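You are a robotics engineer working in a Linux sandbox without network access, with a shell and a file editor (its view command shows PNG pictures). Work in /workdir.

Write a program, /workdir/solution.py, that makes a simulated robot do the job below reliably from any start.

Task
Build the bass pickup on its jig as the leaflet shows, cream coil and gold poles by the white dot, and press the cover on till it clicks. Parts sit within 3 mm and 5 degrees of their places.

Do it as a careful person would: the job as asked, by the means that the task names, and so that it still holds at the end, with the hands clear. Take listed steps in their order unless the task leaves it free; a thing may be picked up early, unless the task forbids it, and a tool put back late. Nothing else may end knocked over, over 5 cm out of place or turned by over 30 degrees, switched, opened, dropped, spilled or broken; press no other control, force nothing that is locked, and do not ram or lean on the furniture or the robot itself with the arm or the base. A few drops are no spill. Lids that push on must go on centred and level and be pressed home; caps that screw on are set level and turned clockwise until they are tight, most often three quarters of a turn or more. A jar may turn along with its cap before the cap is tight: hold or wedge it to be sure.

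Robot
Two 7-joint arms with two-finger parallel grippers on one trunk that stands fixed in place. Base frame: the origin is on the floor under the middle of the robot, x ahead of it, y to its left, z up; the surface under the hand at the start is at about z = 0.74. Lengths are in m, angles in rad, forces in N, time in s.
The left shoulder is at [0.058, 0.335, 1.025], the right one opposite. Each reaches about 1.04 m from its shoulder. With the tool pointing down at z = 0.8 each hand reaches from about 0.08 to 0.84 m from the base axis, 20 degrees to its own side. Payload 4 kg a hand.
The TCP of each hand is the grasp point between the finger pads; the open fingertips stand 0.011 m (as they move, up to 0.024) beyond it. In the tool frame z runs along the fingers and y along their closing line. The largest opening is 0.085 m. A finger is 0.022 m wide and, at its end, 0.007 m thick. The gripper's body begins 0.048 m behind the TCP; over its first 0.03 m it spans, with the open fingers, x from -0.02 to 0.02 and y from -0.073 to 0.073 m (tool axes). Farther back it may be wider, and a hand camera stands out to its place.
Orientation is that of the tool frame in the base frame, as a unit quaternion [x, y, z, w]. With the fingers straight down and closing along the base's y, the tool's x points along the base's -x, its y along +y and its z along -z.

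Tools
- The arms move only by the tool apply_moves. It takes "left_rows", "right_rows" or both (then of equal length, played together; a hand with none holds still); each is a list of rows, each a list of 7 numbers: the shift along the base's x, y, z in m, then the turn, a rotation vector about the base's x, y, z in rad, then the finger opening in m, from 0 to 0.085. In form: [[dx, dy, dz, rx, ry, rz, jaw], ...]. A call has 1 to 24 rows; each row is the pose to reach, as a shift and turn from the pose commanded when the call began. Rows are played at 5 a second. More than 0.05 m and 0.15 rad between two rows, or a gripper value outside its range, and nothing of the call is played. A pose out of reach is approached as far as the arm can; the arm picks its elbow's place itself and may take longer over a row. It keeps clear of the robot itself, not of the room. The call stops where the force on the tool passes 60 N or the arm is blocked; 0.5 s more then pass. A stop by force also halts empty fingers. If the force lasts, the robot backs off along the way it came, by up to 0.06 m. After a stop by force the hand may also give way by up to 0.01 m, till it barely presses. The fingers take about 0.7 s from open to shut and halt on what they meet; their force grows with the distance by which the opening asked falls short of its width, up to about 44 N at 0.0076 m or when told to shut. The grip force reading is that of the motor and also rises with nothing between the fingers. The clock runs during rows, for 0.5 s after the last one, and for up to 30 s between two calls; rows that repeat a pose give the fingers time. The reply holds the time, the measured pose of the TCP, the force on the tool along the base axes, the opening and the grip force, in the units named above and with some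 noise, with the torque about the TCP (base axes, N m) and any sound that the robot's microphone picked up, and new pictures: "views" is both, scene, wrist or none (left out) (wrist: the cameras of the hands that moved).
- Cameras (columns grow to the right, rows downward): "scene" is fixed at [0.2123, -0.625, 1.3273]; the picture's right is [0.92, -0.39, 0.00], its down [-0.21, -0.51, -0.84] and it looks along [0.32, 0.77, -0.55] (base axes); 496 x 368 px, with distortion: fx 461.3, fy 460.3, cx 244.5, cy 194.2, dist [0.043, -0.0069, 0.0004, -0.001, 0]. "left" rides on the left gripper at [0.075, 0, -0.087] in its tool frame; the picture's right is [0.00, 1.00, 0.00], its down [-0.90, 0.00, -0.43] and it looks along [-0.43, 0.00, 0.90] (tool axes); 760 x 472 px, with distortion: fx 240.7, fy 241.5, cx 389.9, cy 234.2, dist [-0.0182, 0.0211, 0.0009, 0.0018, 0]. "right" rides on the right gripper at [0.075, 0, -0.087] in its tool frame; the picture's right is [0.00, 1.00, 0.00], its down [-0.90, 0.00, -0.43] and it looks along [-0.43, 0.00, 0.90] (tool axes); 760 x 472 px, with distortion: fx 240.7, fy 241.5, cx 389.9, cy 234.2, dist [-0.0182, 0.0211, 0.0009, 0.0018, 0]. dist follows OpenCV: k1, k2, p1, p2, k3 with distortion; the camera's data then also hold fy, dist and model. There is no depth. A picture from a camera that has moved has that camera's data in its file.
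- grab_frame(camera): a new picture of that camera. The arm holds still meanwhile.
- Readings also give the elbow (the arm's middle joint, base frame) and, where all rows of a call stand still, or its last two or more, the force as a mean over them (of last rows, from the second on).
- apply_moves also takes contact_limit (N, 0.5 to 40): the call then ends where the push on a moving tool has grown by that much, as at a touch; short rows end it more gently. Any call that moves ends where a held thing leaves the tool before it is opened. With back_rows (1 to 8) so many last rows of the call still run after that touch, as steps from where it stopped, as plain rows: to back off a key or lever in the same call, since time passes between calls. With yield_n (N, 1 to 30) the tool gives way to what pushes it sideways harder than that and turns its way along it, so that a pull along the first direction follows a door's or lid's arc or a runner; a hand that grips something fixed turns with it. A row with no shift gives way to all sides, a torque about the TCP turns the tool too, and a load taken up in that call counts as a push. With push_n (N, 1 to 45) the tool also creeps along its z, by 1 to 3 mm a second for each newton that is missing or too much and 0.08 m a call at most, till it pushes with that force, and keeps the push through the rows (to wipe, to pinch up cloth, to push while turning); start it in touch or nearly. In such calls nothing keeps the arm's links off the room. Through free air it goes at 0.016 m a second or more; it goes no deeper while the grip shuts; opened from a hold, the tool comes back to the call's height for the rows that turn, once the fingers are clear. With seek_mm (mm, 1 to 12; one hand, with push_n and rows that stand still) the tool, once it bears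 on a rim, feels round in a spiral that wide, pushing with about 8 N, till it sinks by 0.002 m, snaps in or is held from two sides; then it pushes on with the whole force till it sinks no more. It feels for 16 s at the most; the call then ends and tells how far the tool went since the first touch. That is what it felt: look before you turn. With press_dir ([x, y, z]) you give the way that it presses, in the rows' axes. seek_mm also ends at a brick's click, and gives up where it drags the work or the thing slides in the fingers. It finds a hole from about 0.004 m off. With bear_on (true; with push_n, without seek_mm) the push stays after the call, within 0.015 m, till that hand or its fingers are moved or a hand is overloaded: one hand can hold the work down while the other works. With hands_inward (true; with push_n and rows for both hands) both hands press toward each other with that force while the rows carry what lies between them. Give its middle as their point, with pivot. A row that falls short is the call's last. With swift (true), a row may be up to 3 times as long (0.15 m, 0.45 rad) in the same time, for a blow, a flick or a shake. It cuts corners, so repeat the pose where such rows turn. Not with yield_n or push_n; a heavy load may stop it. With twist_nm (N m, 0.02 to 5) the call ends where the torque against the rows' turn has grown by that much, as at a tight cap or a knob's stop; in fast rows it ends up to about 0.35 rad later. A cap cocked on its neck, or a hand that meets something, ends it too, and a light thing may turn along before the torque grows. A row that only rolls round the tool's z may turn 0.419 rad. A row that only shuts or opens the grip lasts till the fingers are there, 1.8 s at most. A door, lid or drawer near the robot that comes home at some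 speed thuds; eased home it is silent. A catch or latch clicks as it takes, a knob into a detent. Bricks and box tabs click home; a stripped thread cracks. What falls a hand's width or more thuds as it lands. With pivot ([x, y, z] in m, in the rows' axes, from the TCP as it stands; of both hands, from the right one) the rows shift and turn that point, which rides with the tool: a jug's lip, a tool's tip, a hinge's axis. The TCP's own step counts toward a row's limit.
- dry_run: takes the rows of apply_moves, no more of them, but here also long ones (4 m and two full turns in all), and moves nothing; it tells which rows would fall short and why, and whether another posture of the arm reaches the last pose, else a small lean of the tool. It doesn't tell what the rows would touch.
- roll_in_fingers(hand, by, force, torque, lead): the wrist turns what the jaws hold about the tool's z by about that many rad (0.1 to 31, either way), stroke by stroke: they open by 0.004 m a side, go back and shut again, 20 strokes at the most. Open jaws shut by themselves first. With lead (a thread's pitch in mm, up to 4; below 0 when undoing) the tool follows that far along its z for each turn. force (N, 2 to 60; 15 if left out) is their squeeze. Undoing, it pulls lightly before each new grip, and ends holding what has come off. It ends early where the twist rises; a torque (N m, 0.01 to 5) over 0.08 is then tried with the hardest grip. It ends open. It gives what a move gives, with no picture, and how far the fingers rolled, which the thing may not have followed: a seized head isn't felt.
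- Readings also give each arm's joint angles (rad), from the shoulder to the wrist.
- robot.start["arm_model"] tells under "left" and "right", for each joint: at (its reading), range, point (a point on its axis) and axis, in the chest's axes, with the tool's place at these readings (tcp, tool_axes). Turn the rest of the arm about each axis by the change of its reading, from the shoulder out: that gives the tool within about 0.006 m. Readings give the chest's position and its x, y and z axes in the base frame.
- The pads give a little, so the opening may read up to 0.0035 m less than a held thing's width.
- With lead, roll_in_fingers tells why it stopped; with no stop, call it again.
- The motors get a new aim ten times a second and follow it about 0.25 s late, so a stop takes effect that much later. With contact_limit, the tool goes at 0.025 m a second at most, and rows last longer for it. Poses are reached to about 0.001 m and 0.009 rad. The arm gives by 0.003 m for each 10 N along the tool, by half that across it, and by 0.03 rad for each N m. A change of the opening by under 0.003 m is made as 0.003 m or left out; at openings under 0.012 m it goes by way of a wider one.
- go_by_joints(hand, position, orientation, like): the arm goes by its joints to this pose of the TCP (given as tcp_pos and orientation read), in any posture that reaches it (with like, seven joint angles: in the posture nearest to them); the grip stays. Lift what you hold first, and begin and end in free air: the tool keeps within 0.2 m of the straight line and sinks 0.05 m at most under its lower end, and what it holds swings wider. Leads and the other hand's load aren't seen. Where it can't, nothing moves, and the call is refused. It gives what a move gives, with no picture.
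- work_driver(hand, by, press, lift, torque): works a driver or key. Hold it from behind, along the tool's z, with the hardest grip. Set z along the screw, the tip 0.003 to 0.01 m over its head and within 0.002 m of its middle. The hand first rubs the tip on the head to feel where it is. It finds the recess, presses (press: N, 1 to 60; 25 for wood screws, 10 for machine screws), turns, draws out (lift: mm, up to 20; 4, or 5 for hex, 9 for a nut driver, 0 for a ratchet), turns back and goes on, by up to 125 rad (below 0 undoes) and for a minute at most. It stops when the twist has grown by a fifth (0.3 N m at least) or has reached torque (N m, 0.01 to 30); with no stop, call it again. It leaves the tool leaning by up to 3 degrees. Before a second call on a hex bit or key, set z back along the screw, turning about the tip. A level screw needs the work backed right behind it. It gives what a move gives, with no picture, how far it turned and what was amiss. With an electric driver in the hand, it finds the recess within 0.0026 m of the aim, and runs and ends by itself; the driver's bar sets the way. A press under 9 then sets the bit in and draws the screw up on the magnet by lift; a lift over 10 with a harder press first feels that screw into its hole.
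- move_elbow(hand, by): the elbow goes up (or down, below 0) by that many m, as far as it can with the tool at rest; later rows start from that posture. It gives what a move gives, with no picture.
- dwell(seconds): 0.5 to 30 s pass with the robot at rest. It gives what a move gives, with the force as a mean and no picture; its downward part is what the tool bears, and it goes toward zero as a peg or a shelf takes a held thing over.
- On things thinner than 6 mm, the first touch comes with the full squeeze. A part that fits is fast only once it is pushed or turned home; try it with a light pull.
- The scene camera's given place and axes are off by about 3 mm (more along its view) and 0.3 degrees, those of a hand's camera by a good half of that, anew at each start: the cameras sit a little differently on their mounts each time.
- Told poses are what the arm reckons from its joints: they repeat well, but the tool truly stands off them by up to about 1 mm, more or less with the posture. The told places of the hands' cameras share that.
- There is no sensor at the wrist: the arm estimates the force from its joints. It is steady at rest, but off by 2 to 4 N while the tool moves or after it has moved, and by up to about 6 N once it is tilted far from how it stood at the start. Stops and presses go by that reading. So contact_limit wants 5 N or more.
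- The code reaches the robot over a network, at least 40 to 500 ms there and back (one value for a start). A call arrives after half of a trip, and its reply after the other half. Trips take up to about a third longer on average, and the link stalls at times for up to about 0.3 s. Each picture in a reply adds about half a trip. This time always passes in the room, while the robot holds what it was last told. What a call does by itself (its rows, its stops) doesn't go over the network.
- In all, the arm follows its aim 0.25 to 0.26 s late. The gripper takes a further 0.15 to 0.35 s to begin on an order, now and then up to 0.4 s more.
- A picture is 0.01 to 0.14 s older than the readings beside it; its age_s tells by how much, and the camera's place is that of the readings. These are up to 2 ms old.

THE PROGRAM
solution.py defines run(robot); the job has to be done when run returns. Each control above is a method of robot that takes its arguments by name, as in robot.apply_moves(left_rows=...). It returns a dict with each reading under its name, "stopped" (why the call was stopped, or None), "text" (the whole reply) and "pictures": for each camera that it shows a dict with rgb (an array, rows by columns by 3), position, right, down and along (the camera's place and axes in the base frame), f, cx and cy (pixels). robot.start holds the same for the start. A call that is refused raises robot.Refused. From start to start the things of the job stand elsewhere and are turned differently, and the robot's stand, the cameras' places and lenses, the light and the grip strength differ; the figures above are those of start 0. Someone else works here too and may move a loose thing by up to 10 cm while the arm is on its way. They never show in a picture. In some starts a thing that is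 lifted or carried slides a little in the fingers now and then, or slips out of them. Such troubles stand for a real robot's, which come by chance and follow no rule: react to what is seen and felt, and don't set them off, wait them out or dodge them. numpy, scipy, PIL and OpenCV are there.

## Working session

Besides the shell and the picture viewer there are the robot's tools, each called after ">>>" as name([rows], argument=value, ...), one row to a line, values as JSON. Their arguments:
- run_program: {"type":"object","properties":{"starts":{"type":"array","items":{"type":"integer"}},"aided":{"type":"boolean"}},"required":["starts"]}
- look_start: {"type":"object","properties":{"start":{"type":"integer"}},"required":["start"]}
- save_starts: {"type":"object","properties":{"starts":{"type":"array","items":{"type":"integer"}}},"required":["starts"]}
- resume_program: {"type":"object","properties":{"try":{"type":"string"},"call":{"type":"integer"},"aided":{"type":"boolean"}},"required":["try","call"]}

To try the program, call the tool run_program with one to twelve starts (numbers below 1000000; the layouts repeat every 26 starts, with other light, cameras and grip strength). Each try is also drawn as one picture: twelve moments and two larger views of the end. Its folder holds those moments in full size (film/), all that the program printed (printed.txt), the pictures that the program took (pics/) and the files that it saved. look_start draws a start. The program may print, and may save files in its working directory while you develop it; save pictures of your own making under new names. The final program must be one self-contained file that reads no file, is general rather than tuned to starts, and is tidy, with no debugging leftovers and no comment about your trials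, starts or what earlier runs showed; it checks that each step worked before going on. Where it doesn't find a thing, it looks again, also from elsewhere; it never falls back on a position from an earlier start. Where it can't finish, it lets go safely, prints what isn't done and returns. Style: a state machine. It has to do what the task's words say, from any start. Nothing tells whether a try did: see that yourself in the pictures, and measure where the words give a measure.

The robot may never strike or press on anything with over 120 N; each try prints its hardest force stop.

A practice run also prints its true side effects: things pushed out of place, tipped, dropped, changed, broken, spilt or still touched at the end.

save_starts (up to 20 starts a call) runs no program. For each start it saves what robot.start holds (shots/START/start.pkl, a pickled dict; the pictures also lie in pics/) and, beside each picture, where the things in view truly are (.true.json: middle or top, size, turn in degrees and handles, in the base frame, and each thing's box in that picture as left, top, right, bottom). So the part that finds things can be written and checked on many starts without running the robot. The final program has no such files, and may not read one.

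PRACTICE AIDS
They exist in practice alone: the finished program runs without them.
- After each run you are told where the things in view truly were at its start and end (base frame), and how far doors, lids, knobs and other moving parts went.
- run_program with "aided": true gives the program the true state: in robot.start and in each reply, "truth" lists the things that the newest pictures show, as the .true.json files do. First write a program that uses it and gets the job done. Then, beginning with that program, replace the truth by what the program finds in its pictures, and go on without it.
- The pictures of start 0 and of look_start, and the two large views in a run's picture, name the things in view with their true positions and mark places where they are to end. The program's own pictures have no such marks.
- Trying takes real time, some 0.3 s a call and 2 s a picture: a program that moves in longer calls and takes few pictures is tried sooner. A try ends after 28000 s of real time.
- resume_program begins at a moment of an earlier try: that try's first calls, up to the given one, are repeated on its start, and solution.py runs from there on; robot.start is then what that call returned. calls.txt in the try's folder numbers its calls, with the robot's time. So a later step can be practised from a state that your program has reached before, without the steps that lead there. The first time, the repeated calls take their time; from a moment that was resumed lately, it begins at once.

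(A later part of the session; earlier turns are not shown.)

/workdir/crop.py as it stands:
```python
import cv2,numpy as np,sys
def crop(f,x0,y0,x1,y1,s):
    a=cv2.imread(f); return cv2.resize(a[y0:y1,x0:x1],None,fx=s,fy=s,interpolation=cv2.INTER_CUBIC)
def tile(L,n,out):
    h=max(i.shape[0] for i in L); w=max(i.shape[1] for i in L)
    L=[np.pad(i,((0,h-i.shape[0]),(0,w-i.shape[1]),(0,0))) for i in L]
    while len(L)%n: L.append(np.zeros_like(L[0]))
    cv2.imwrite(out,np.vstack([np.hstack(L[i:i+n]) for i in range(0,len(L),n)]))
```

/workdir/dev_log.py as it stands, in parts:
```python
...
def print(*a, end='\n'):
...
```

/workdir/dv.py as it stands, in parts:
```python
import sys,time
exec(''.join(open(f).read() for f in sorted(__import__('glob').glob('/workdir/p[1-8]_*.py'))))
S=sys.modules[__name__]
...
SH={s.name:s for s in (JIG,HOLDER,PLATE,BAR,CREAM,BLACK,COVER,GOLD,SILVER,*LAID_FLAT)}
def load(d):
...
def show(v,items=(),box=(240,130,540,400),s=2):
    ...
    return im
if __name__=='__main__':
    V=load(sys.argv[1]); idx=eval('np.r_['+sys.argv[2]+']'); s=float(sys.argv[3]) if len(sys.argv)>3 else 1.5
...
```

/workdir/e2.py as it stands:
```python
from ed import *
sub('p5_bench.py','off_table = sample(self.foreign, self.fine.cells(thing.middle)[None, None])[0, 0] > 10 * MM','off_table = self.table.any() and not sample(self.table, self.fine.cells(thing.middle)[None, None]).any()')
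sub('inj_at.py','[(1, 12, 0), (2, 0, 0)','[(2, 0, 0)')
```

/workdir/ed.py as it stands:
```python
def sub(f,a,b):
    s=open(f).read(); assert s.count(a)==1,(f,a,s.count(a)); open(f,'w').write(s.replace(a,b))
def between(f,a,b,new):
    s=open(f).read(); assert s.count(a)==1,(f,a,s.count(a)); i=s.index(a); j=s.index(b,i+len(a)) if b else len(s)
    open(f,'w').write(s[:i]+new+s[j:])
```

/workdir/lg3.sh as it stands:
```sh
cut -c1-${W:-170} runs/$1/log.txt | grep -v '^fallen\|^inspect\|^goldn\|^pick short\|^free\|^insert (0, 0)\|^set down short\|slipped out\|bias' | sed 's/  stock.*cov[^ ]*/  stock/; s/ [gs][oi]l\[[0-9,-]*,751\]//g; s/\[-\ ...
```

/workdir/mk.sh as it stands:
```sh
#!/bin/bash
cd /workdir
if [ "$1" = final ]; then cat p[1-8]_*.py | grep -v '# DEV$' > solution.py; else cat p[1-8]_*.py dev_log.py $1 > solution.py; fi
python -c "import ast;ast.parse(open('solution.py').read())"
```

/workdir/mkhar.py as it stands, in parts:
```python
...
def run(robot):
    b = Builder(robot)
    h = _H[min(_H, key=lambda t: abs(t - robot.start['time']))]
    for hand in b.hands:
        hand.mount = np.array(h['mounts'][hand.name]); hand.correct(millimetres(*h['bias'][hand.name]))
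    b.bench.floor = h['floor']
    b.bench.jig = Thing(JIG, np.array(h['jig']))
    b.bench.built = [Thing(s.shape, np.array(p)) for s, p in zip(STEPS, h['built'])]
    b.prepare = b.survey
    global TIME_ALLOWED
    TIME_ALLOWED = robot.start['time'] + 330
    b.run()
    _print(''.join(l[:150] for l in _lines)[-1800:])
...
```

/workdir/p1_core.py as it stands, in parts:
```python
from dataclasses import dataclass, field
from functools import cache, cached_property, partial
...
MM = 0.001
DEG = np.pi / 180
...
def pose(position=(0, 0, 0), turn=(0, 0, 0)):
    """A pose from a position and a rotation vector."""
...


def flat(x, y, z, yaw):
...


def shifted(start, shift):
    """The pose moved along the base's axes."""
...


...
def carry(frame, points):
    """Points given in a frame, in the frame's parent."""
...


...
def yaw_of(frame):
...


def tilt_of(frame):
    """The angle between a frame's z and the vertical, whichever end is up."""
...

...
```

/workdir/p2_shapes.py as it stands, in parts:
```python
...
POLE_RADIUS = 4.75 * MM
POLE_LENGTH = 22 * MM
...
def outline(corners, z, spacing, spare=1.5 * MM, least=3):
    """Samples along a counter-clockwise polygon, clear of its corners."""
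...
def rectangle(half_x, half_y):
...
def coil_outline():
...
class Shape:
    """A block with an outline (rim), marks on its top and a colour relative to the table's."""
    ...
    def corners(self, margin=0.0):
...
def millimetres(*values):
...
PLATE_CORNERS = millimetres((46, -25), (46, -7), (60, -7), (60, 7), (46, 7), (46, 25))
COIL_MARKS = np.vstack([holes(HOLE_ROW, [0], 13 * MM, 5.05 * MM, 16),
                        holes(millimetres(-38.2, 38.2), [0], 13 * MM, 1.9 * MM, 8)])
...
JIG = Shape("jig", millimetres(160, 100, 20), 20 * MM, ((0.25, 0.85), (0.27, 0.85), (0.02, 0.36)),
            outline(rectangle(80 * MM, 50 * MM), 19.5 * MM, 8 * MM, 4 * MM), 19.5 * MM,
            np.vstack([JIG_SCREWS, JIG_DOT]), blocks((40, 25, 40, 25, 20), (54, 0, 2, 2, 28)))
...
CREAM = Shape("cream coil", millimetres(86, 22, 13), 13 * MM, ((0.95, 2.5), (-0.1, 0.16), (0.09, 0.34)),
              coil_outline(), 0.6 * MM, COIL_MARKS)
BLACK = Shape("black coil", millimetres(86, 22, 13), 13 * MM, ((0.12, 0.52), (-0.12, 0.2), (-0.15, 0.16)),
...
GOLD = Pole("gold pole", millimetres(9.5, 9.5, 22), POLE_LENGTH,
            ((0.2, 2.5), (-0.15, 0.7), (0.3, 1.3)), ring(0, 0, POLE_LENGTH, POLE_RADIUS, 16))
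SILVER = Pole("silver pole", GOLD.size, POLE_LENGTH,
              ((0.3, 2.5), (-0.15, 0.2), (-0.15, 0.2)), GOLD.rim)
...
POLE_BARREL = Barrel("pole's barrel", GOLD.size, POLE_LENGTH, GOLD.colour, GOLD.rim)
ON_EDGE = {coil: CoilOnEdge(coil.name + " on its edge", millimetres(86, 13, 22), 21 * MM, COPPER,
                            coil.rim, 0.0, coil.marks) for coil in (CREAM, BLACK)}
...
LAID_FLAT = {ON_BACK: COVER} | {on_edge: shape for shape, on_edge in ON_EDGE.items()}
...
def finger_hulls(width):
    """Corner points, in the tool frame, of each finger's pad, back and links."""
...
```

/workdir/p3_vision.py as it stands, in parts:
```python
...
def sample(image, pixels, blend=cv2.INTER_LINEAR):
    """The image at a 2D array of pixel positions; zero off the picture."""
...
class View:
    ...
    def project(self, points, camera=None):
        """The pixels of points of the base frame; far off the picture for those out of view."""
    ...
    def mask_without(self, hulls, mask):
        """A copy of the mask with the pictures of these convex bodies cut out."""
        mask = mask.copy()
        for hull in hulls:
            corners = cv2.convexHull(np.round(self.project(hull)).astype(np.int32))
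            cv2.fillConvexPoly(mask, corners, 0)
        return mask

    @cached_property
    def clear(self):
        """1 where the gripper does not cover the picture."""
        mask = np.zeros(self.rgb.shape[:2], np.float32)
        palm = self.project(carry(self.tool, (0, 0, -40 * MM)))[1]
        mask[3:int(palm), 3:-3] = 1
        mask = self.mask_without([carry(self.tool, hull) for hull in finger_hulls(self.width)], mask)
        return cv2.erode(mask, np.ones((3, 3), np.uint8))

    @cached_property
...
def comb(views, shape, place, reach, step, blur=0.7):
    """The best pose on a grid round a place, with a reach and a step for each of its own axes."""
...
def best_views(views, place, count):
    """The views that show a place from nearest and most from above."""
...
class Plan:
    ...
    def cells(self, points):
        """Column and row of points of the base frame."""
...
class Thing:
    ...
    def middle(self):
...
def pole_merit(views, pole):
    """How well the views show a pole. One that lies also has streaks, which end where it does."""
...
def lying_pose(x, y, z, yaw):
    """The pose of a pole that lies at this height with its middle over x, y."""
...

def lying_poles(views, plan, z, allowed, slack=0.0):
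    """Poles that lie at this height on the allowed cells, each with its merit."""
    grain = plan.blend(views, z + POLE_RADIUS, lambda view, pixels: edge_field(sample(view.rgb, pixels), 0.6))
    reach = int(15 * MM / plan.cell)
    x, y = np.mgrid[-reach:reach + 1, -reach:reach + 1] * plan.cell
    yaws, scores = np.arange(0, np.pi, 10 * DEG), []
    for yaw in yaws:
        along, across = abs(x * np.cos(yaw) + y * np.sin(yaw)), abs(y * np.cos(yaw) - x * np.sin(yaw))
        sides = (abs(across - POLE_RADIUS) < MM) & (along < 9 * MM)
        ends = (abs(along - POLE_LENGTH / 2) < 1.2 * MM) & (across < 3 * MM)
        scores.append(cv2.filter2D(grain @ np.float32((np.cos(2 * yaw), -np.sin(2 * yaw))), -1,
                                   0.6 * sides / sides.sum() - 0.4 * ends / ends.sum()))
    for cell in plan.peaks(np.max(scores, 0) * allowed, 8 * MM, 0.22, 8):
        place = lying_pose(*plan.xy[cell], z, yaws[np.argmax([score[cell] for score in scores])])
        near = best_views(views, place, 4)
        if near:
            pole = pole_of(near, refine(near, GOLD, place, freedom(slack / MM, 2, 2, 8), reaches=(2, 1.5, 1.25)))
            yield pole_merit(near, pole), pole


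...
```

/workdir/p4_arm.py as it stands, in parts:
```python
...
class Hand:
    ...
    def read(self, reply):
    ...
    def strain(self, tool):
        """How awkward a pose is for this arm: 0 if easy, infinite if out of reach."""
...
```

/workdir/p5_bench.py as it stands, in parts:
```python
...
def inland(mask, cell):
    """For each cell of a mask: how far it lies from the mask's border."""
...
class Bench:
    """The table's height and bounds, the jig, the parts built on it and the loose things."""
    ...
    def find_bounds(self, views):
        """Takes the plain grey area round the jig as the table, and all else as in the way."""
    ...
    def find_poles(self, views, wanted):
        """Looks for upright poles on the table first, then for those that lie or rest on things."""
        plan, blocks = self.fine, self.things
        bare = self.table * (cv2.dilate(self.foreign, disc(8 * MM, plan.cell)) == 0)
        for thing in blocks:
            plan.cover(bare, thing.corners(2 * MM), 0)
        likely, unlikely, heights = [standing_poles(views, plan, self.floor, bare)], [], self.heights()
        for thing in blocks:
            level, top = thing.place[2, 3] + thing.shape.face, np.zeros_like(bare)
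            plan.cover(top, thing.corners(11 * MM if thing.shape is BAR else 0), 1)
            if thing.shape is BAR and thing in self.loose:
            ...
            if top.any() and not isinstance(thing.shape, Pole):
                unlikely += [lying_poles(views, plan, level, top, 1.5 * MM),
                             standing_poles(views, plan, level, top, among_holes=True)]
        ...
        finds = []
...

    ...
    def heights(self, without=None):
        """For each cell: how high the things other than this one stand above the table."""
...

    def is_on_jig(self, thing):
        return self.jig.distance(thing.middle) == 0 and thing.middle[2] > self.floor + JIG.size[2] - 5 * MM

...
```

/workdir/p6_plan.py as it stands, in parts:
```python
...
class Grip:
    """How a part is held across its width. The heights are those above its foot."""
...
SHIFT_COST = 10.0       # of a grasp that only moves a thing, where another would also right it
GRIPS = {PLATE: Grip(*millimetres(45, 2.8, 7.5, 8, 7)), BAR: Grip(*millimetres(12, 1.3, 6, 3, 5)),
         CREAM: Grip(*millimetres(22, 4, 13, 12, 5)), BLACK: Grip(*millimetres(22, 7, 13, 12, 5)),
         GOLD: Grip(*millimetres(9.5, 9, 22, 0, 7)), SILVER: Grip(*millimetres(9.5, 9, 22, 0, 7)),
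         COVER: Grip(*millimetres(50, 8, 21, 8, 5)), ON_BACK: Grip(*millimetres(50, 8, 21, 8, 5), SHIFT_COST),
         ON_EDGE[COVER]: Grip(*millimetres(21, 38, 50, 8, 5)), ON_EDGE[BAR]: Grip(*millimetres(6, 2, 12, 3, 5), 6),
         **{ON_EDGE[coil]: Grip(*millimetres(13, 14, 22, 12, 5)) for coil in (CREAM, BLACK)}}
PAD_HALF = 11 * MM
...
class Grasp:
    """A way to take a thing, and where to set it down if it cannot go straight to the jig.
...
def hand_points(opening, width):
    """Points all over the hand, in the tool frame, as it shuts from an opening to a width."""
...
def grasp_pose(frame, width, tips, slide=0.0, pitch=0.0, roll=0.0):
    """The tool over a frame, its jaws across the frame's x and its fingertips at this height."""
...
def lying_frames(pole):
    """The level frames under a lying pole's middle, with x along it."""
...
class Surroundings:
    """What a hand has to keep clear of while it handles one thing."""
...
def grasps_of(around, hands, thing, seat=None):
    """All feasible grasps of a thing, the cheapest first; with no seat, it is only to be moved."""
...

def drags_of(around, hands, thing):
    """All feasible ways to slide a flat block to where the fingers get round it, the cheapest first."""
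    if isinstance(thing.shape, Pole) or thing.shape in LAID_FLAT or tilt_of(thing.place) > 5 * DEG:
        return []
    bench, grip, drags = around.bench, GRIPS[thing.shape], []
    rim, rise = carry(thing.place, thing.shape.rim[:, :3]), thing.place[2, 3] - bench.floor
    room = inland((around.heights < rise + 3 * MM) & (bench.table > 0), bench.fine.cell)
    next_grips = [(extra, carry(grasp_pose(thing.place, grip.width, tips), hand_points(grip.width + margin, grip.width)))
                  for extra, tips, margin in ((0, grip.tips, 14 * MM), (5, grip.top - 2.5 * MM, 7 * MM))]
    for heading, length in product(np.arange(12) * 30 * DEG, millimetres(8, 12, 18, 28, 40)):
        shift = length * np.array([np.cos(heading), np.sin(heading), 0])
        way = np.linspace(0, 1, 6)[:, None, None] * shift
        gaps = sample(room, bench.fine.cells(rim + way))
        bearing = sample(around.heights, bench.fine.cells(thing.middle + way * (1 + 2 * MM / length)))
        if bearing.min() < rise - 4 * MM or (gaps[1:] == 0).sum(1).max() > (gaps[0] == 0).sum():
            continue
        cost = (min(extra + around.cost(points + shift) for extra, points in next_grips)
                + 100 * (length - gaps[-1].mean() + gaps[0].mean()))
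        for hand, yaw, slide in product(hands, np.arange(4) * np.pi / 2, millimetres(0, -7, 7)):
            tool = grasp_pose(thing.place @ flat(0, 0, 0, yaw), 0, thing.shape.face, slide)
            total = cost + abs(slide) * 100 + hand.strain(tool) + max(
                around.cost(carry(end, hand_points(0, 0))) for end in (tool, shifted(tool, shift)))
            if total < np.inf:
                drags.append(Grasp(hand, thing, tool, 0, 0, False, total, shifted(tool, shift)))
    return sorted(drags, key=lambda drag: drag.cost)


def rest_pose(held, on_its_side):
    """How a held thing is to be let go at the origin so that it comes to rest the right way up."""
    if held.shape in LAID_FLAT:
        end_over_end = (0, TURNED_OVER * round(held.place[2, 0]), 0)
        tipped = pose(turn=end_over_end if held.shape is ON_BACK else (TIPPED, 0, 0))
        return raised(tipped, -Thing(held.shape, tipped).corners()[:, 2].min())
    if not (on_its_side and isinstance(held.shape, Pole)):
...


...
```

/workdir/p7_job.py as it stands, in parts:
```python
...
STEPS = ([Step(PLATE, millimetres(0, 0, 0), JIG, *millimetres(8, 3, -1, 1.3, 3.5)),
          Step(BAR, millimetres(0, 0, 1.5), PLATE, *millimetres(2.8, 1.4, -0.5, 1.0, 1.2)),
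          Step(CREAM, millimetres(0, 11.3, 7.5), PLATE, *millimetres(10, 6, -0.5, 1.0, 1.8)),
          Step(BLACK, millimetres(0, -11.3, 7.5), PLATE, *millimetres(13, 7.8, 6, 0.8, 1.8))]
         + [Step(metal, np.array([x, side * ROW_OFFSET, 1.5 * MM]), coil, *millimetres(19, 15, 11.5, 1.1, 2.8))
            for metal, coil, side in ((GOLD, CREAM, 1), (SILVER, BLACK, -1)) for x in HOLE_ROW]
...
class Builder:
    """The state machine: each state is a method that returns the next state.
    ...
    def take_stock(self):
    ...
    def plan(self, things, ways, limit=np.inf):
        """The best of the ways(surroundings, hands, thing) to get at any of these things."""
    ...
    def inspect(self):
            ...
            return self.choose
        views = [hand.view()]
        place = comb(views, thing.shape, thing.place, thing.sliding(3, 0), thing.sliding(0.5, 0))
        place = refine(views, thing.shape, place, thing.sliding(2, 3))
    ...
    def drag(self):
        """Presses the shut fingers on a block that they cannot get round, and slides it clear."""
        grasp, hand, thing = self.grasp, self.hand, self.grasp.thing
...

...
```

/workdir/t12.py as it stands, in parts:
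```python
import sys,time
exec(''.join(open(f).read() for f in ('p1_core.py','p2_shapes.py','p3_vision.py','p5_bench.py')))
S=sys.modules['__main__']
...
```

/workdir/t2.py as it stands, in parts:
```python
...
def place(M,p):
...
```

```bash
cd /workdir; bash lg3.sh 038_start1061 | head -30; echo; bash lg3.sh 032_start1061 | tail -44 | head -22; python - <<'E'
import pickle
for r,a in (('032_start1061',150),('038_start1061',0)):
    L=pickle.load(open(f'/workdir/runs/{r}/views.pkl','rb')); last=None
    for i,l in enumerate(L):
        t=[(x['centre'],x['yaw']) for x in (l['truth'] or []) if 'base plate' in x['name']]
        if t and i>=a and (last is None or abs(t[0][0][0]-last[0][0][0])>.002): print(r,i,l['tag'],l['step'],l['time'],t); last=t
E
```

```text
block cover on its side [495.  86. 765.] 0.85 0.0
  stock
== [12] v12 t=963.0 cover on its side [495.  86. 765.] left twist 87 lean  open 35 fits False cost 9.2 [457.  59. 792.]
cover: has to be turned the right way up
  stock
== [12] v27 t=1009.5 cover [444.  30. 762.] right twist 63 lean [16. 29.] open 64 fits False cost 9.2 [446. -10. 769.]
== [12] v28 t=1043.4 cover [447. -10. 750.] right twist 115 lean [ 0. -0.] open 64 fits True cost 0.4 
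insert (0, 1) 22.1 [ 0.2 -0.3]
insert (0, -1) 18.2 [ 0.5 -0.4]
insert (1, 0) 20.1 [0.8 0.1]
insert (-1, 0) 20.3 [ 0.5 -0.4]
insert (1.2, 1.2) 21.0 [ 0.6 -0.1]
insert (-1.2, -1.2) 17.9 [-0.1  0.1]
insert (1.2, -1.2) 17.8 [ 0.8 -0.4]
insert (-1.2, 1.2) 20.6 [0.7 0.7]
cover: does not go in
== [12] v30 t=1107.2 cover [446.  30. 750.] left twist 143 lean  open 64 fits True cost 0.4 
insert (0, 1) 22.6 [ 0.6 -0. ]
insert (0, -1) 18.2 [ 0.6 -0.4]
insert (1, 0) 20.8 [ 1.2 -0.2]
insert (-1, 0) 20.5 [ 0.8 -0.7]
insert (1.2, 1.2) 20.7 [ 1.  -0.5]
insert (-1.2, -1.2) 17.8 [ 0.3 -0.2]
insert (1.2, -1.2) 17.8 [ 0.4 -0.2]
insert (-1.2, 1.2) 20.5 [0.6 0.1]
cover: does not go in
== [12] v32 t=1176.2 cover [441.  -9. 750.] left twist 117 lean  open 64 fits True cost 0.4 
insert (0, 1) 22.7 [ 1.  -0.3]
insert (0, -1) 20.9 [ 0.8 -0.6]
insert (1, 0) 22.2 [ 0.1 -0.1]

== [9] v175 t=718.0 silver pole [608. 151. 751.] left twist 124 lean  open 24 fits True cost 0.5 
bright 0.94 seated [ 0.4 -0.2  0. ] [ 0.  0. -0.] 0.86
== [10] v179 t=737.9 silver pole [655. 141. 751.] left twist 123 lean [ 0. -0.] open 24 fits True cost 0.5 
inject drop row 3 of 7 [612.  69. 820.]
bright 0.12 seated [-0.2 -0.1 -1.7] [ 0. -0. -0.] 0.0
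silver pole: is not on its seat
  stock sil[631,100,771]
== [10] v198 t=773.8 silver pole [631. 100. 771.] left twist 112 lean [ 0. -0.] open 24 fits False cost 9.3 [447.  18. 773.]
bright 1.03 seated [ 0.5 -0.4 -0.2] [ 0.  0. -0.] 0.9
== [10] v201 t=829.8 silver pole [447.  18. 751.] left twist 115 lean  open 24 fits True cost 0.4 
bright 1.07 seated [-0.2 -0.3 -0.3] [ 0. -0.  0.] 0.88
== [11] v205 t=848.8 silver pole [ 692. -126.  751.] right twist 123 lean  open 24 fits True cost 0.9 
bright 0.99 seated [ 0.1 -0.5  0.5] [ 0. -0. -0.] 0.86
== [12] v209 t=875.4 cover [704. -19. 750.] right twist 142 lean  open 64 fits True cost 3.1 
inject drop row 1 of 8 [677. -15. 819.]
seated [ 0.2  0.1 -0.3] [-0.1  0.2  0.2] 0.0
cover: is not on its seat
  stock
== [12] v228 t=911.6 cover [707. -28. 750.] right twist 128 lean  open 64 fits True cost 3.1 
cover: has shifted in the fingers
   ! set_down right False ['stopped in row 5 (right hand): the held thing left the tool; the commanded pose is now the measured one']
  stock pol[573,-130,747]
032_start1061 150 survey 5 561.5 [([0.587, 0.035, 0.769], 90.0)]
032_start1061 229 align 12 932.0 [([0.578, 0.036, 0.769], 79.0)]
032_start1061 230 recover 12 935.7 [([0.544, 0.057, 0.769], 37.0)]
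038_start1061 0 survey 12 954.0 [([0.544, 0.057, 0.769], 37.0)]
038_start1061 13 withdraw 12 989.6 [([0.542, 0.057, 0.77], 38.0)]
038_start1061 14 withdraw 12 991.0 [([0.544, 0.057, 0.769], 37.0)]
```

View /workdir/runs/038_start1061/film.png

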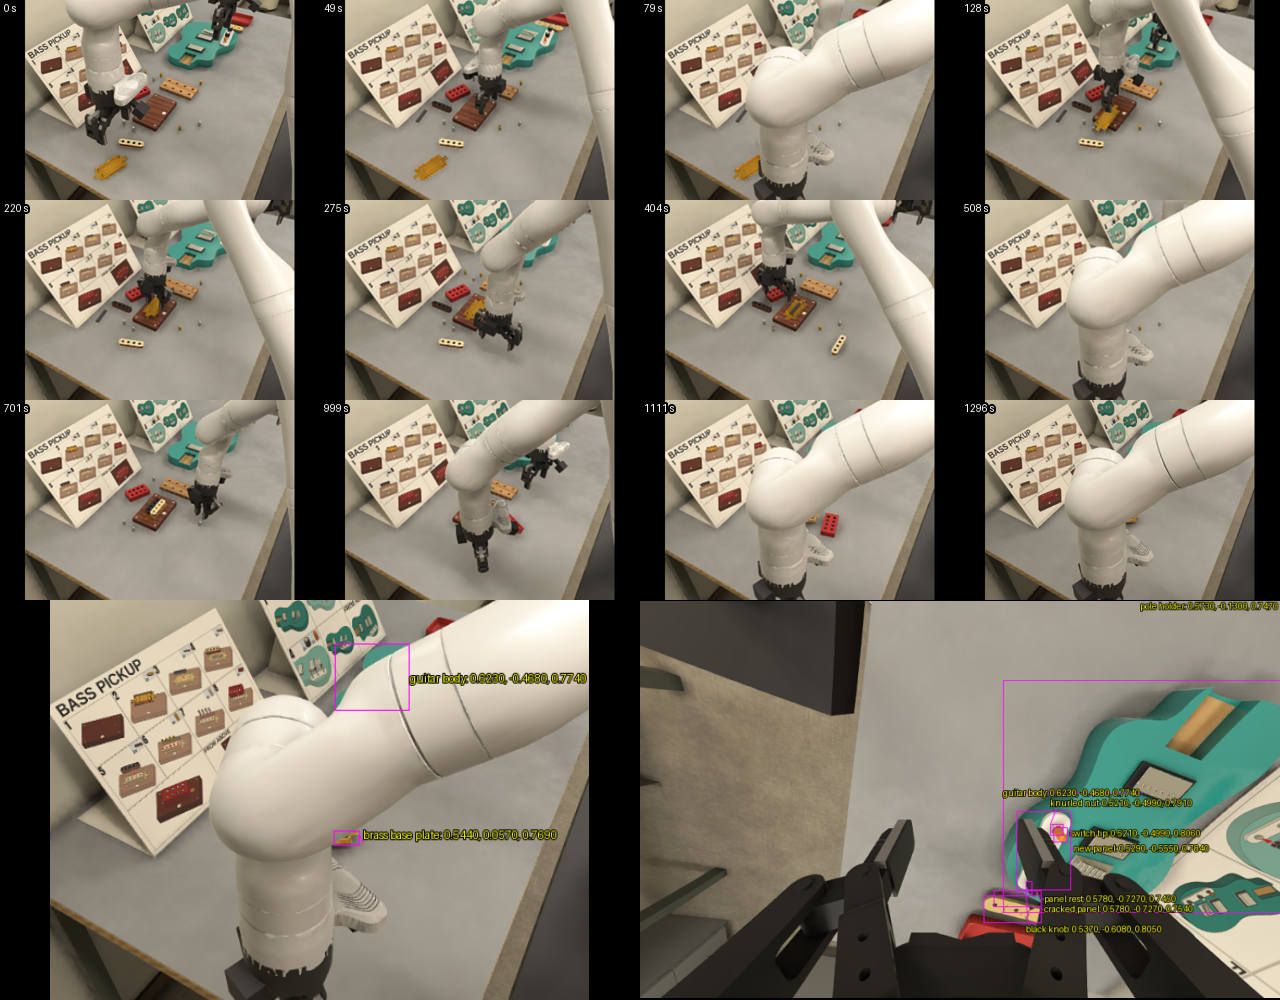

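```bash
cd /workdir; cat > t43.py <<'E'
from dv import *
import pickle
d=sys.argv[1]; V=load(d); i=int(sys.argv[2]); m=V[i].meta
st=pickle.load(open('shots/0/start.pkl','rb'))
class R: start=st
B=Builder(R); b=B.bench; b.floor=m['floor']; b.jig=Thing(JIG,m['jig'][1]); b.built=[Thing(SH[a],p) for a,p in m['built']]; b.loose=[Thing(SH[a],p) for a,p in m['loose']]
b.find_bounds([v for v in V[:i] if v.tag in('prepare','survey')][-12:])
th=[t for t in b.loose if isinstance(t.shape,Pole) and t.on_its_side][0]; print(th.middle,th.place[:3,2])
ar=Surroundings(b,th); G=grasps_of(ar,B.hands,th); print(len(G),[(g.width,round(g.cost,1)) for g in G[:12]])
D=drags_of(ar,B.hands,th); print(len(D),[(round(g.cost,1),np.round((g.spot-g.tool)[:2,3]*1e3).tolist(),np.round((g.tool[:2,3]-th.middle[:2])*1e3).tolist()) for g in D[:6]])
c=b.fine.cells(th.middle).astype(int); H=ar.heights[c[1]-40:c[1]+40,c[0]-40:c[0]+40]
im=cv2.resize(cv2.applyColorMap(np.clip(H*5500,0,255).astype(np.uint8),cv2.COLORMAP_JET),None,fx=7,fy=7,interpolation=cv2.INTER_NEAREST)
def poly(P,col): cv2.polylines(im,[cv2.convexHull(np.round((b.fine.cells(P)-c+40.5)*7).astype(np.int32))],True,col,1)
poly(th.corners(),(255,255,255))
for g in (G+D)[:1]:
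    for h in finger_hulls(g.opening)[:2]: poly(carry(g.tool,h),(0,0,0))
    if not g.width:
        for h in finger_hulls(g.opening)[:2]: poly(carry(g.spot,h),(255,0,255))
cv2.imwrite('v/a.png',im)
E
python t43.py 034_start1080 212
```

```text
[ 0.59554182 -0.01764282  0.7679051 ] [ 6.90546391e-01  7.23288105e-01 -8.70480575e-14]
0 []
0 []
```

View /workdir/v/a.png

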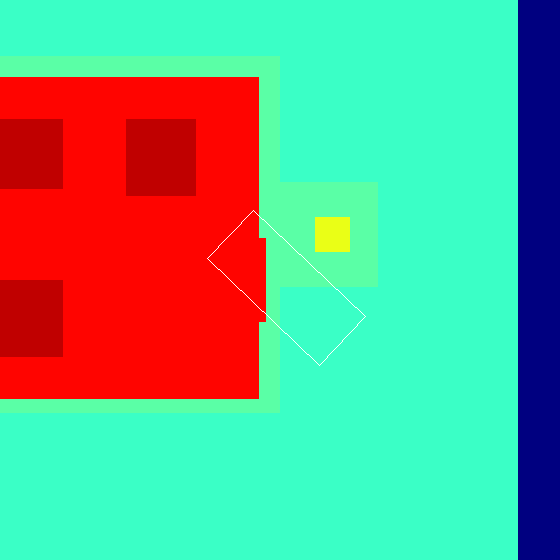

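```bash
cd /workdir; python - <<'E'
from ed import *
sub('p2_shapes.py','''COIL_MARKS = np.vstack(''','''COIL_RIM = coil_outline()
COIL_SOLID = np.vstack([COIL_RIM[:, :3], COIL_RIM[:, :3] * (1, 1, 0)])
COIL_MARKS = np.vstack(''')
s=open('p2_shapes.py').read()
s=s.replace("coil_outline(), 0.6 * MM, COIL_MARKS)","COIL_RIM, 0.6 * MM, COIL_MARKS, [COIL_SOLID])")
open('p2_shapes.py','w').write(s)
E
for i in 212 228 244 260; do python t43.py 034_start1080 $i; done
```

```text
[ 0.59554182 -0.01764282  0.7679051 ] [ 6.90546391e-01  7.23288105e-01 -8.70480575e-14]
0 []
0 []
[ 0.59378958 -0.01814429  0.76743634] [ 8.02201769e-01  5.97053031e-01 -4.71571632e-13]
0 []
0 []
[ 0.59424158 -0.01765374  0.76672971] [ 7.95648746e-01  6.05758263e-01 -5.03591812e-13]
0 []
0 []
[ 0.59402848 -0.01789935  0.76608626] [ 7.99691964e-01  6.00410495e-01 -5.35576851e-13]
0 []
0 []
```

```bash
cd /workdir; python - <<'E'
from ed import *
sub('p2_shapes.py','''ON_EDGE = {coil:''','''LYING_POLE = Shape("lying pole", millimetres(22, 9.5, 9.5), 2 * POLE_RADIUS, GOLD.colour,
                   outline(rectangle(POLE_LENGTH / 2, POLE_RADIUS), 2 * POLE_RADIUS, 2 * MM))
ON_EDGE = {coil:''')
sub('p6_plan.py','''         **{ON_EDGE[coil]''','''         LYING_POLE: Grip(*millimetres(9.5, 1.2, 6, 0, 7), SHIFT_COST),
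         **{ON_EDGE[coil]''')
between('p6_plan.py','def drags_of(','def rest_pose(','''def drags_of(around, hands, thing):
    """All feasible ways to slide a flat thing to where the fingers get round it, the cheapest first."""
    shape, place = thing.shape, thing.place
    if isinstance(shape, Pole) and thing.on_its_side:
        shape, place = LYING_POLE, lying_frames(thing)[0]
    if isinstance(shape, Pole) or shape in LAID_FLAT or tilt_of(place) > 5 * DEG:
        return []
    bench, grip, drags = around.bench, GRIPS[shape], []
    rim, rise = carry(place, shape.rim[:, :3]), place[2, 3] - bench.floor
    room = inland((around.heights < rise + 3 * MM) & (bench.table > 0), bench.fine.cell)
    next_grips = [(extra, carry(grasp_pose(place, grip.width, tips), hand_points(grip.width + margin, grip.width)))
                  for extra, tips, margin in ((0, grip.tips, 14 * MM), (5, grip.top - 2.5 * MM, 7 * MM))]
    touches = [(abs(slide) * 100, grasp_pose(place @ flat(0, 0, 0, quarter * np.pi / 2), 0, shape.face, slide))
               for quarter, slide in product(range(4), millimetres(0, -7, 7, -14, 14))
               if abs(slide) < shape.size[quarter % 2] / 2 + 4 * MM]
    for heading, length in product(yaw_of(place) + np.arange(12) * 30 * DEG, millimetres(8, 12, 18, 28, 40)):
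        shift = length * np.array([np.cos(heading), np.sin(heading), 0])
        way = np.linspace(0, 1, 6)[:, None, None] * shift
        gaps = sample(room, bench.fine.cells(rim + way))
        bearing = sample(around.heights, bench.fine.cells(thing.middle + way * (1 + 2 * MM / length)))
        if bearing.min() < rise - 4 * MM or (gaps[1:] == 0).sum(1).max() > (gaps[0] == 0).sum():
            continue
        cost = (grip.cost + min(extra + around.cost(points + shift) for extra, points in next_grips)
                + 100 * (length - gaps[-1].mean() + gaps[0].mean()))
        for hand, (extra, tool) in product(hands, touches):
            total = cost + extra + hand.strain(tool) + max(
                around.cost(carry(end, hand_points(0, 0))) for end in (tool, shifted(tool, shift)))
            if total < np.inf:
                drags.append(Grasp(hand, thing, tool, 0, 0, False, total, shifted(tool, shift)))
    return sorted(drags, key=lambda drag: drag.cost)


''')
sub('p7_job.py','''on a block that they cannot''','''on a thing that they cannot''')
E
for i in 212 228 260 244; do python t43.py 034_start1080 $i; done
```

```text
[ 0.59554182 -0.01764282  0.7679051 ] [ 6.90546391e-01  7.23288105e-01 -8.70480575e-14]
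0 []
24 [(np.float64(22.5), [19.0, 20.0], [10.0, 10.0]), (np.float64(22.5), [19.0, 20.0], [10.0, 10.0]), (np.float64(22.5), [28.0, 29.0], [10.0, 10.0]), (np.float64(22.5), [28.0, 29.0], [10.0, 10.0]), (np.float64(22.8), [7.0, 27.0], [10.0, 10.0]), (np.float64(22.8), [7.0, 27.0], [10.0, 10.0])]
[ 0.59378958 -0.01814429  0.76743634] [ 8.02201769e-01  5.97053031e-01 -4.71571632e-13]
0 []
0 []
[ 0.59402848 -0.01789935  0.76608626] [ 7.99691964e-01  6.00410495e-01 -5.35576851e-13]
0 []
0 []
[ 0.59424158 -0.01765374  0.76672971] [ 7.95648746e-01  6.05758263e-01 -5.03591812e-13]
0 []
0 []
```

```bash
cd /workdir; cat >> t43.py <<'E'
place=lying_frames(th)[0]
for q,sl in product(range(4),(7,14,17)):
    tool=grasp_pose(place@flat(0,0,0,q*np.pi/2),0,.0095,sl*MM); P=carry(tool,hand_points(0,0))
    hs=sample(ar.grown[-1],b.fine.cells(P)[None],cv2.INTER_NEAREST)[0]; bad=hs>=P[:,2]-b.floor-.0004
    print(q,sl,ar.cost(P),bad.sum(),np.round(hand_points(0,0)[bad][:3]*1e3).tolist())
E
python t43.py 034_start1080 244
```

```text
[ 0.59424158 -0.01765374  0.76672971] [ 7.95648746e-01  6.05758263e-01 -5.03591812e-13]
0 []
0 []
0 7 inf 39 [[4.0, -7.0, 16.0], [4.0, -7.0, 20.0], [4.0, -7.0, 24.0]]
0 14 inf 9 [[11.0, -7.0, 16.0], [11.0, -7.0, 20.0], [11.0, -7.0, 24.0]]
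0 17 10 0 []
1 7 inf 36 [[11.0, 0.0, 16.0], [11.0, 0.0, 20.0], [11.0, 0.0, 24.0]]
1 14 4 0 []
1 17 1 0 []
2 7 inf 171 [[-11.0, 0.0, 16.0], [-11.0, 0.0, 20.0], [-11.0, 0.0, 24.0]]
2 14 inf 270 [[-11.0, 0.0, 13.0], [-11.0, 0.0, 16.0], [-11.0, 0.0, 20.0]]
2 17 inf 279 [[-11.0, 0.0, 13.0], [-11.0, 0.0, 16.0], [-11.0, 0.0, 20.0]]
3 7 inf 183 [[-11.0, 0.0, 16.0], [-11.0, 0.0, 20.0], [-11.0, 0.0, 24.0]]
3 14 inf 255 [[-11.0, 0.0, 16.0], [-11.0, 0.0, 20.0], [-11.0, 0.0, 24.0]]
3 17 inf 264 [[-11.0, 0.0, 16.0], [-11.0, 0.0, 20.0], [-11.0, 0.0, 24.0]]
```

View /workdir/v/a.png

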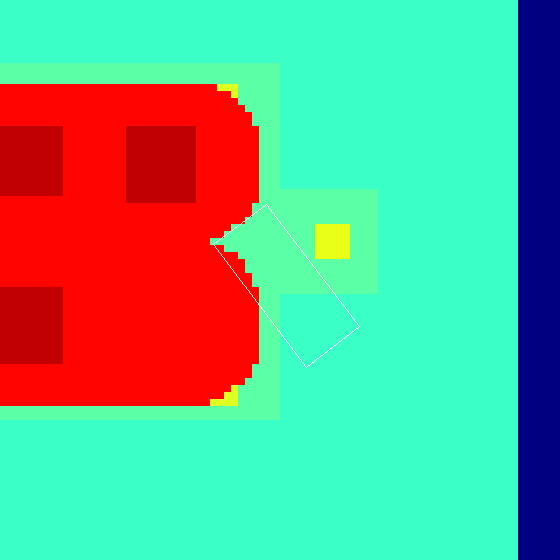

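```bash
cd /workdir; python - <<'E'
from ed import *
between('p6_plan.py','def drags_of(','def rest_pose(','''def touches_of(around, hands, place, height):
    """The best ways to set shut fingertips on the middle line of a top: cost, hand and tool pose."""
    touches = []
    for quarter, x, y in product(range(4), millimetres(0, -7, 7, -14, 14), millimetres(0, -4, 4)):
        offset = (x, y * (1 + quarter % 2))
        tool = grasp_pose(place @ flat(*offset, 0, quarter * np.pi / 2), 0, height)
        cost = 100 * np.hypot(*offset) + around.cost(carry(tool, hand_points(0, 0)))
        touches += [(cost + hand.strain(tool), hand, tool) for hand in hands]
    return sorted(touches, key=lambda touch: touch[0])[:10]


def drags_of(around, hands, thing):
    """All feasible ways to slide a flat thing to where the fingers get round it, the cheapest first."""
    shape, place = thing.shape, thing.place
    if isinstance(shape, Pole) and thing.on_its_side:
        shape, place = LYING_POLE, lying_frames(thing)[0]
    if isinstance(shape, Pole) or shape in LAID_FLAT or tilt_of(place) > 5 * DEG:
        return []
    bench, grip, drags = around.bench, GRIPS[shape], []
    rim, rise = carry(place, shape.rim[:, :3]), place[2, 3] - bench.floor
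    room = inland((around.heights < rise + 3 * MM) & (bench.table > 0), bench.fine.cell)
    next_grips = [(extra, carry(grasp_pose(place, grip.width, tips), hand_points(grip.width + margin, grip.width)))
                  for extra, tips, margin in ((0, grip.tips, 14 * MM), (5, grip.top - 2.5 * MM, 7 * MM))]
    touches = touches_of(around, hands, place, shape.face)
    for heading, length in product(yaw_of(place) + np.arange(12) * 30 * DEG, millimetres(8, 12, 18, 28, 40)):
        shift = length * np.array([np.cos(heading), np.sin(heading), 0])
        way = np.linspace(0, 1, 6)[:, None, None] * shift
        gaps = sample(room, bench.fine.cells(rim + way))
        bearing = sample(around.heights, bench.fine.cells(thing.middle + way * (1 + 2 * MM / length)))
        if bearing.min() < rise - 4 * MM or (gaps[1:] == 0).sum(1).max() > (gaps[0] == 0).sum():
            continue
        cost = (grip.cost + min(extra + around.cost(points + shift) for extra, points in next_grips)
                + 100 * (length - gaps[-1].mean() + gaps[0].mean()))
        for extra, hand, tool in touches:
            total = cost + extra + around.cost(carry(tool, hand_points(0, 0)) + shift)
            if total < np.inf:
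                drags.append(Grasp(hand, thing, tool, 0, 0, False, total, shifted(tool, shift)))
    return sorted(drags, key=lambda drag: drag.cost)


''')
E
sed -i '/^place=lying_frames/,$d' t43.py; for i in 212 228 260 244; do python t43.py 034_start1080 $i; done; grep -l "slid into the open" runs/03[0-9]*/log.txt runs/02[6-9]*/log.txt | tr '\n' ' '; ./mk.sh har_x.py
```

```text
[ 0.59554182 -0.01764282  0.7679051 ] [ 6.90546391e-01  7.23288105e-01 -8.70480575e-14]
0 []
80 [(np.float64(13.7), [19.0, 20.0], [4.0, 16.0]), (np.float64(13.7), [19.0, 20.0], [4.0, 16.0]), (np.float64(13.7), [28.0, 29.0], [4.0, 16.0]), (np.float64(13.8), [28.0, 29.0], [4.0, 16.0]), (np.float64(14.0), [7.0, 27.0], [4.0, 16.0]), (np.float64(14.0), [7.0, 27.0], [4.0, 16.0])]
[ 0.59378958 -0.01814429  0.76743634] [ 8.02201769e-01  5.97053031e-01 -4.71571632e-13]
0 []
24 [(np.float64(13.8), [22.0, 17.0], [6.0, 15.0]), (np.float64(13.8), [22.0, 17.0], [6.0, 15.0]), (np.float64(13.9), [11.0, 26.0], [6.0, 15.0]), (np.float64(13.9), [11.0, 26.0], [6.0, 15.0]), (np.float64(13.9), [32.0, 24.0], [6.0, 15.0]), (np.float64(13.9), [32.0, 24.0], [6.0, 15.0])]
[ 0.59402848 -0.01789935  0.76608626] [ 7.99691964e-01  6.00410495e-01 -5.35576851e-13]
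0 []
36 [(np.float64(13.8), [22.0, 17.0], [6.0, 15.0]), (np.float64(13.8), [22.0, 17.0], [6.0, 15.0]), (np.float64(13.9), [11.0, 26.0], [6.0, 15.0]), (np.float64(13.9), [11.0, 26.0], [6.0, 15.0]), (np.float64(13.9), [32.0, 24.0], [6.0, 15.0]), (np.float64(13.9), [32.0, 24.0], [6.0, 15.0])]
[ 0.59424158 -0.01765374  0.76672971] [ 7.95648746e-01  6.05758263e-01 -5.03591812e-13]
0 []
36 [(np.float64(13.8), [22.0, 17.0], [6.0, 15.0]), (np.float64(13.8), [22.0, 17.0], [6.0, 15.0]), (np.float64(13.9), [11.0, 26.0], [6.0, 15.0]), (np.float64(13.9), [11.0, 26.0], [6.0, 15.0]), (np.float64(13.9), [32.0, 24.0], [6.0, 15.0]), (np.float64(13.9), [32.0, 24.0], [6.0, 15.0])]
runs/032_start1043/log.txt runs/034_start1073/log.txt runs/026_start1014/log.txt runs/027_start1014/log.txt 
```

```bash
cd /workdir; for r in 032_start1043 034_start1073 027_start1014; do grep -B2 "slid into the open" runs/$r/log.txt | grep "^==" | cut -c1-150; for v in $(grep -B2 "slid into the open" runs/$r/log.txt | grep "^==" | sed 's/.* v\([0-9]*\) .*/\1/' | head -2); do python t24.py $r $v; done; done
```

```text
== [3] v180 t=702.1 black coil [706.  62. 747.] left twist 123 lean [-0. -0.] open 0 fits False cost 1.7 [730.  76. 777.]
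inspect 0.4
black coil [706.  62. 747.] left w 0 0 tool [706.  62. 777.] 100 [-0. -0.] False 1.8 [733.  66. 777.]
== [1] v63 t=249.3 ferrite bar [ 656. -100.  743.] right twist 182 lean [ 0. -0.] open 0 fits False cost 2.1 [687. -83. 770.]
inspect 0.6
ferrite bar [ 656. -100.  743.] right w 0 0 tool [ 662. -105.  770.] -71 [ 0. -0.] False 2.2 [688. -96. 770.]
== [1] v86 t=302.9 ferrite bar [574.  34. 767.] left twist 120 lean [-0. -0.] open 0 fits False cost 15.8 [586.  34. 794.]
inspect 1.2
ferrite bar [574.  34. 767.] left w 0 0 tool [574.  34. 794.] 90 [-0. -0.] False 15.8 [586.  34. 794.]
```

>>> resume_program(try="034_start1080", call=351, aided=true)

```text
start 1080: the program ran to its end; ended at 1186 s after 68 calls; force stops 0; side effects: none; picture: runs/039_start1080/film.png
truly, at the start (base frame, m): brass base plate middle [0.444, 0.065, 0.749], turned -65.0 degrees; ferrite bar middle [0.502, -0.075, 0.743], turned 80.0 degrees; cream coil middle [0.546, 0.127, 0.746], turned 108.0 degrees; black coil middle [0.706, 0.077, 0.746], turned -159.0 degrees; gold pole piece middle [0.568, 0.045, 0.751], turned 5.0 degrees; gold pole piece middle [0.734, -0.013, 0.751], turned 70.0 degrees; gold pole piece middle [0.716, -0.234, 0.751], turned -159.0 degrees; gold pole piece middle [0.416, -0.197, 0.751], turned -152.0 degrees; silver pole piece middle [0.451, -0.224, 0.751], turned 71.0 degrees; silver pole piece middle [0.464, -0.059, 0.751], turned -155.0 degrees; silver pole piece middle [0.68, -0.213, 0.751], turned -89.0 degrees; silver pole piece middle [0.454, -0.153, 0.751], turned 168.0 degrees; pickup cover middle [0.705, -0.131, 0.751], turned 145.0 degrees; pole holder middle [0.573, -0.23, 0.747], turned 0.0 degrees
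truly, at the end (base frame, m): brass base plate middle [0.588, -0.064, 0.769], turned -90.0 degrees; cream coil middle [0.577, -0.064, 0.774], turned 90.0 degrees; black coil middle [0.6, -0.064, 0.774], turned -90.0 degrees; gold pole piece middle [0.577, -0.074, 0.773], turned -42.0 degrees; gold pole piece middle [0.577, -0.055, 0.773], turned 101.0 degrees; gold pole piece middle [0.577, -0.036, 0.773], turned 100.0 degrees; gold pole piece middle [0.578, -0.093, 0.773], turned -133.0 degrees; silver pole piece middle [0.6, -0.092, 0.773], turned 73.0 degrees; silver pole piece middle [0.6, -0.074, 0.773], turned -170.0 degrees; silver pole piece middle [0.6, -0.055, 0.773], turned -76.0 degrees; silver pole piece middle [0.594, -0.018, 0.767], turned 126.0 degrees; pickup cover middle [0.705, -0.131, 0.751], turned 145.0 degrees; switch tip middle [0.521, -0.599, 0.806], turned -90.0 degrees; knurled nut middle [0.521, -0.599, 0.791], turned -90.0 degrees; black knob middle [0.528, -0.649, 0.805], turned -90.0 degrees; knurled nut middle [0.528, -0.649, 0.791], turned -90.0 degrees
  stock pol[574,-230,748] cov[705,-131,751]
silver pole: not in sight
  stock pol[573,-229,748] cov[705,-131,751]
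silver pole: not in sight
  stock pol[573,-230,748] cov[706,-131,751] sil[594,-18,767]/90
== [11] v44 t=977.1 silver pole [594. -18. 767.] left twist 160 lean [-0.  0.] open 0 fits False cost 13.8 [622.  14. 796.]
inspect [ 2.4 -1.5 -0. ] 0.28
silver pole: not where it was
  stock pol[574,-230,748] cov[706,-131,751]
silver pole: not in sight
  stock pol[573,-230,748] cov[705,-131,751]
silver pole: not in sight
  stock pol[573,-230,748] cov[705,-131,751] sil[594,-18,767]/90
== [11] v89 t=1143.7 silver pole [594. -18. 767.] left twist 158 lean [-0.  0.] open 0 fits False cost 13.8 [623.  13. 796.]
inspect [ 2.7 -1.7 -0. ] 0.3
Stopped (it takes too long). Not done: silver pole, cover, pressing the cover home
```

```bash
cd /workdir; sed -i "s/robot.start\['time'\] + 330/robot.start['time'] + 900/" har_x.py mkhar.py; ./mk.sh har_x.py; cat > t44.py <<'E'
from dv import *
V=load('039_start1080')
I=[v for v in V if v.tag=='inspect']
ims=[]
for v in I:
    p=v.meta['thing'][1]; u=v.project(p[:3,3]).astype(int); x0,y0=u[0]-50,u[1]-50
    ims.append(show(v,[(SILVER,p)],box=(x0,y0,x0+100,y0+100),s=5)); print(pole_merit([v],Thing(SILVER,p)))
tile(ims,2,'v/a.png')
E
python t44.py
```

```text
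0.20441675748631885
0.1818018532218063
```

View /workdir/v/a.png

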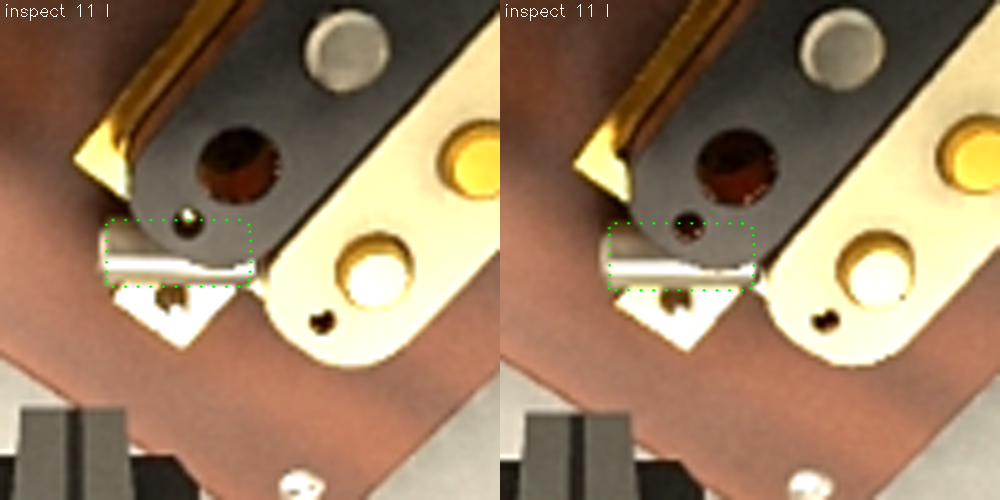

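```bash
cd /workdir; mkdir -p bak/039; cp p?_*.py bak/039/; cat > t45.py <<'E'
# pole finds in archived surveys (steps 4..11), against the truth
import sys,glob,os
src=sys.argv[1]; runs=sys.argv[2:]; sys.argv=sys.argv[:1]
code=open('dv.py').read().split("if __name__")[0].replace("/workdir/p[1-8]_*.py",src+"/p[1-8]_*.py")
exec(code)
_p=print
def print(*a,**k): pass
for d in runs:
    V=load(d); last={w.hand.name:w.hand for w in V}
    for v in V: v.hand=last[v.hand.name]
    P=[i for i in range(1,len(V)) if V[i].tag=='survey' and V[i].meta['time']==V[i-1].meta['time'] and V[i].hand.name!=V[i-1].hand.name]
    ends=[e for e in P[5::6] if 4<=V[e].meta['step']<=11][:9]
    for e in ends:
        m=V[e].meta; s=e-11
        while s>0 and V[s-1].tag in('recover','check','survey') and e-s<15: s-=1
        b=Bench(); b.floor=m['floor']; b.jig=Thing(JIG,m['jig'][1]); b.built=[Thing(SH[a],p) for a,p in m['built']]
        W=V[s:e+1]; b.take_stock(W,[x.shape for x in STEPS[len(b.built):]])
        T=[np.array(x['centre']) for v in V[s:e+6] for x in v.meta['truth'] or [] if 'pole piece' in x['name']]
        out=[]
        for th in b.loose:
            if isinstance(th.shape,Pole):
                err=min([np.linalg.norm(t-th.middle) for t in T] or [9])
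                if err>3*MM or b.is_on_jig(th): out.append(f'{np.round(th.middle*1e3).astype(int).tolist()}/{tilt_of(th.place)/DEG:.0f} e{err*1e3:.1f}')
        miss=12-len(b.built)-sum(isinstance(t.shape,Pole) for t in b.loose)
        if out or miss: _p(d[-4:],e,len(b.built),'miss',miss,out,flush=True)
        for v in W: v.grains.clear(); v.__dict__.pop('tones',0)
    del V,W
E
python - <<'E'
from ed import *
sub('p1_core.py','from dataclasses','from copy import copy\nfrom dataclasses')
sub('p3_vision.py','''    @cached_property
    def clear(self):''','''    def behind(self, hulls):
        """The same view without what these convex bodies hide."""
        view = copy(self)
        view.tones, view.clear = self.tones, self.mask_without(hulls, self.clear)
        return view

    @cached_property
    def clear(self):''')
sub('p3_vision.py','''def lying_poles(views, plan, z, allowed, slack=0.0):
    """Poles that lie at this height on the allowed cells, each with its merit."""''','''def lying_poles(views, plan, z, allowed, slack=0.0, screens=()):
    """Poles that lie at this height on the allowed cells, each with its merit; screens may hide part of them."""''')
sub('p3_vision.py','''        place = lying_pose(*plan.xy[cell], z, yaws[np.argmax([score[cell] for score in scores])])
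        near = best_views(views, place, 4)
''','''        place = lying_pose(*plan.xy[cell], z, yaws[np.argmax([score[cell] for score in scores])])
        near = [view.behind(screens) for view in best_views(views, place, 4)]
''')
sub('p5_bench.py','''lying_poles(views, plan, level, top, 1.5 * MM),''','''lying_poles(views, plan, level, top, 1.5 * MM, self.screens(level + 2 * POLE_RADIUS)),''')
sub('p5_bench.py','''    def is_on_jig(self''','''    def screens(self, height):
        """The tops of the built parts above this height, which hide what lies behind them."""
        return [carry(thing.place, thing.shape.rim[:, :3]) for thing in self.built
                if thing.place[2, 3] + thing.shape.face > height]

    def is_on_jig(self''')
sub('p7_job.py','''        views = [hand.view()]
        place = comb(''','''        views = [hand.view().behind(self.bench.screens(thing.corners()[:, 2].max() + 3 * MM))]
        place = comb(''')
E
R="034_start1080 039_start1080 034_start1070 034_start1073 034_start1075 034_start1087 034_start1088"
(python t45.py /workdir/bak/039 $R > v/old.txt 2>&1 &) ; timeout 560 python t45.py /workdir $R > v/new.txt 2>&1; sleep 10; cat v/old.txt; echo; cat v/new.txt
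```

```text
bash: 10071 Killed                     timeout 560 python t45.py /workdir $R > v/new.txt 2>&1
```

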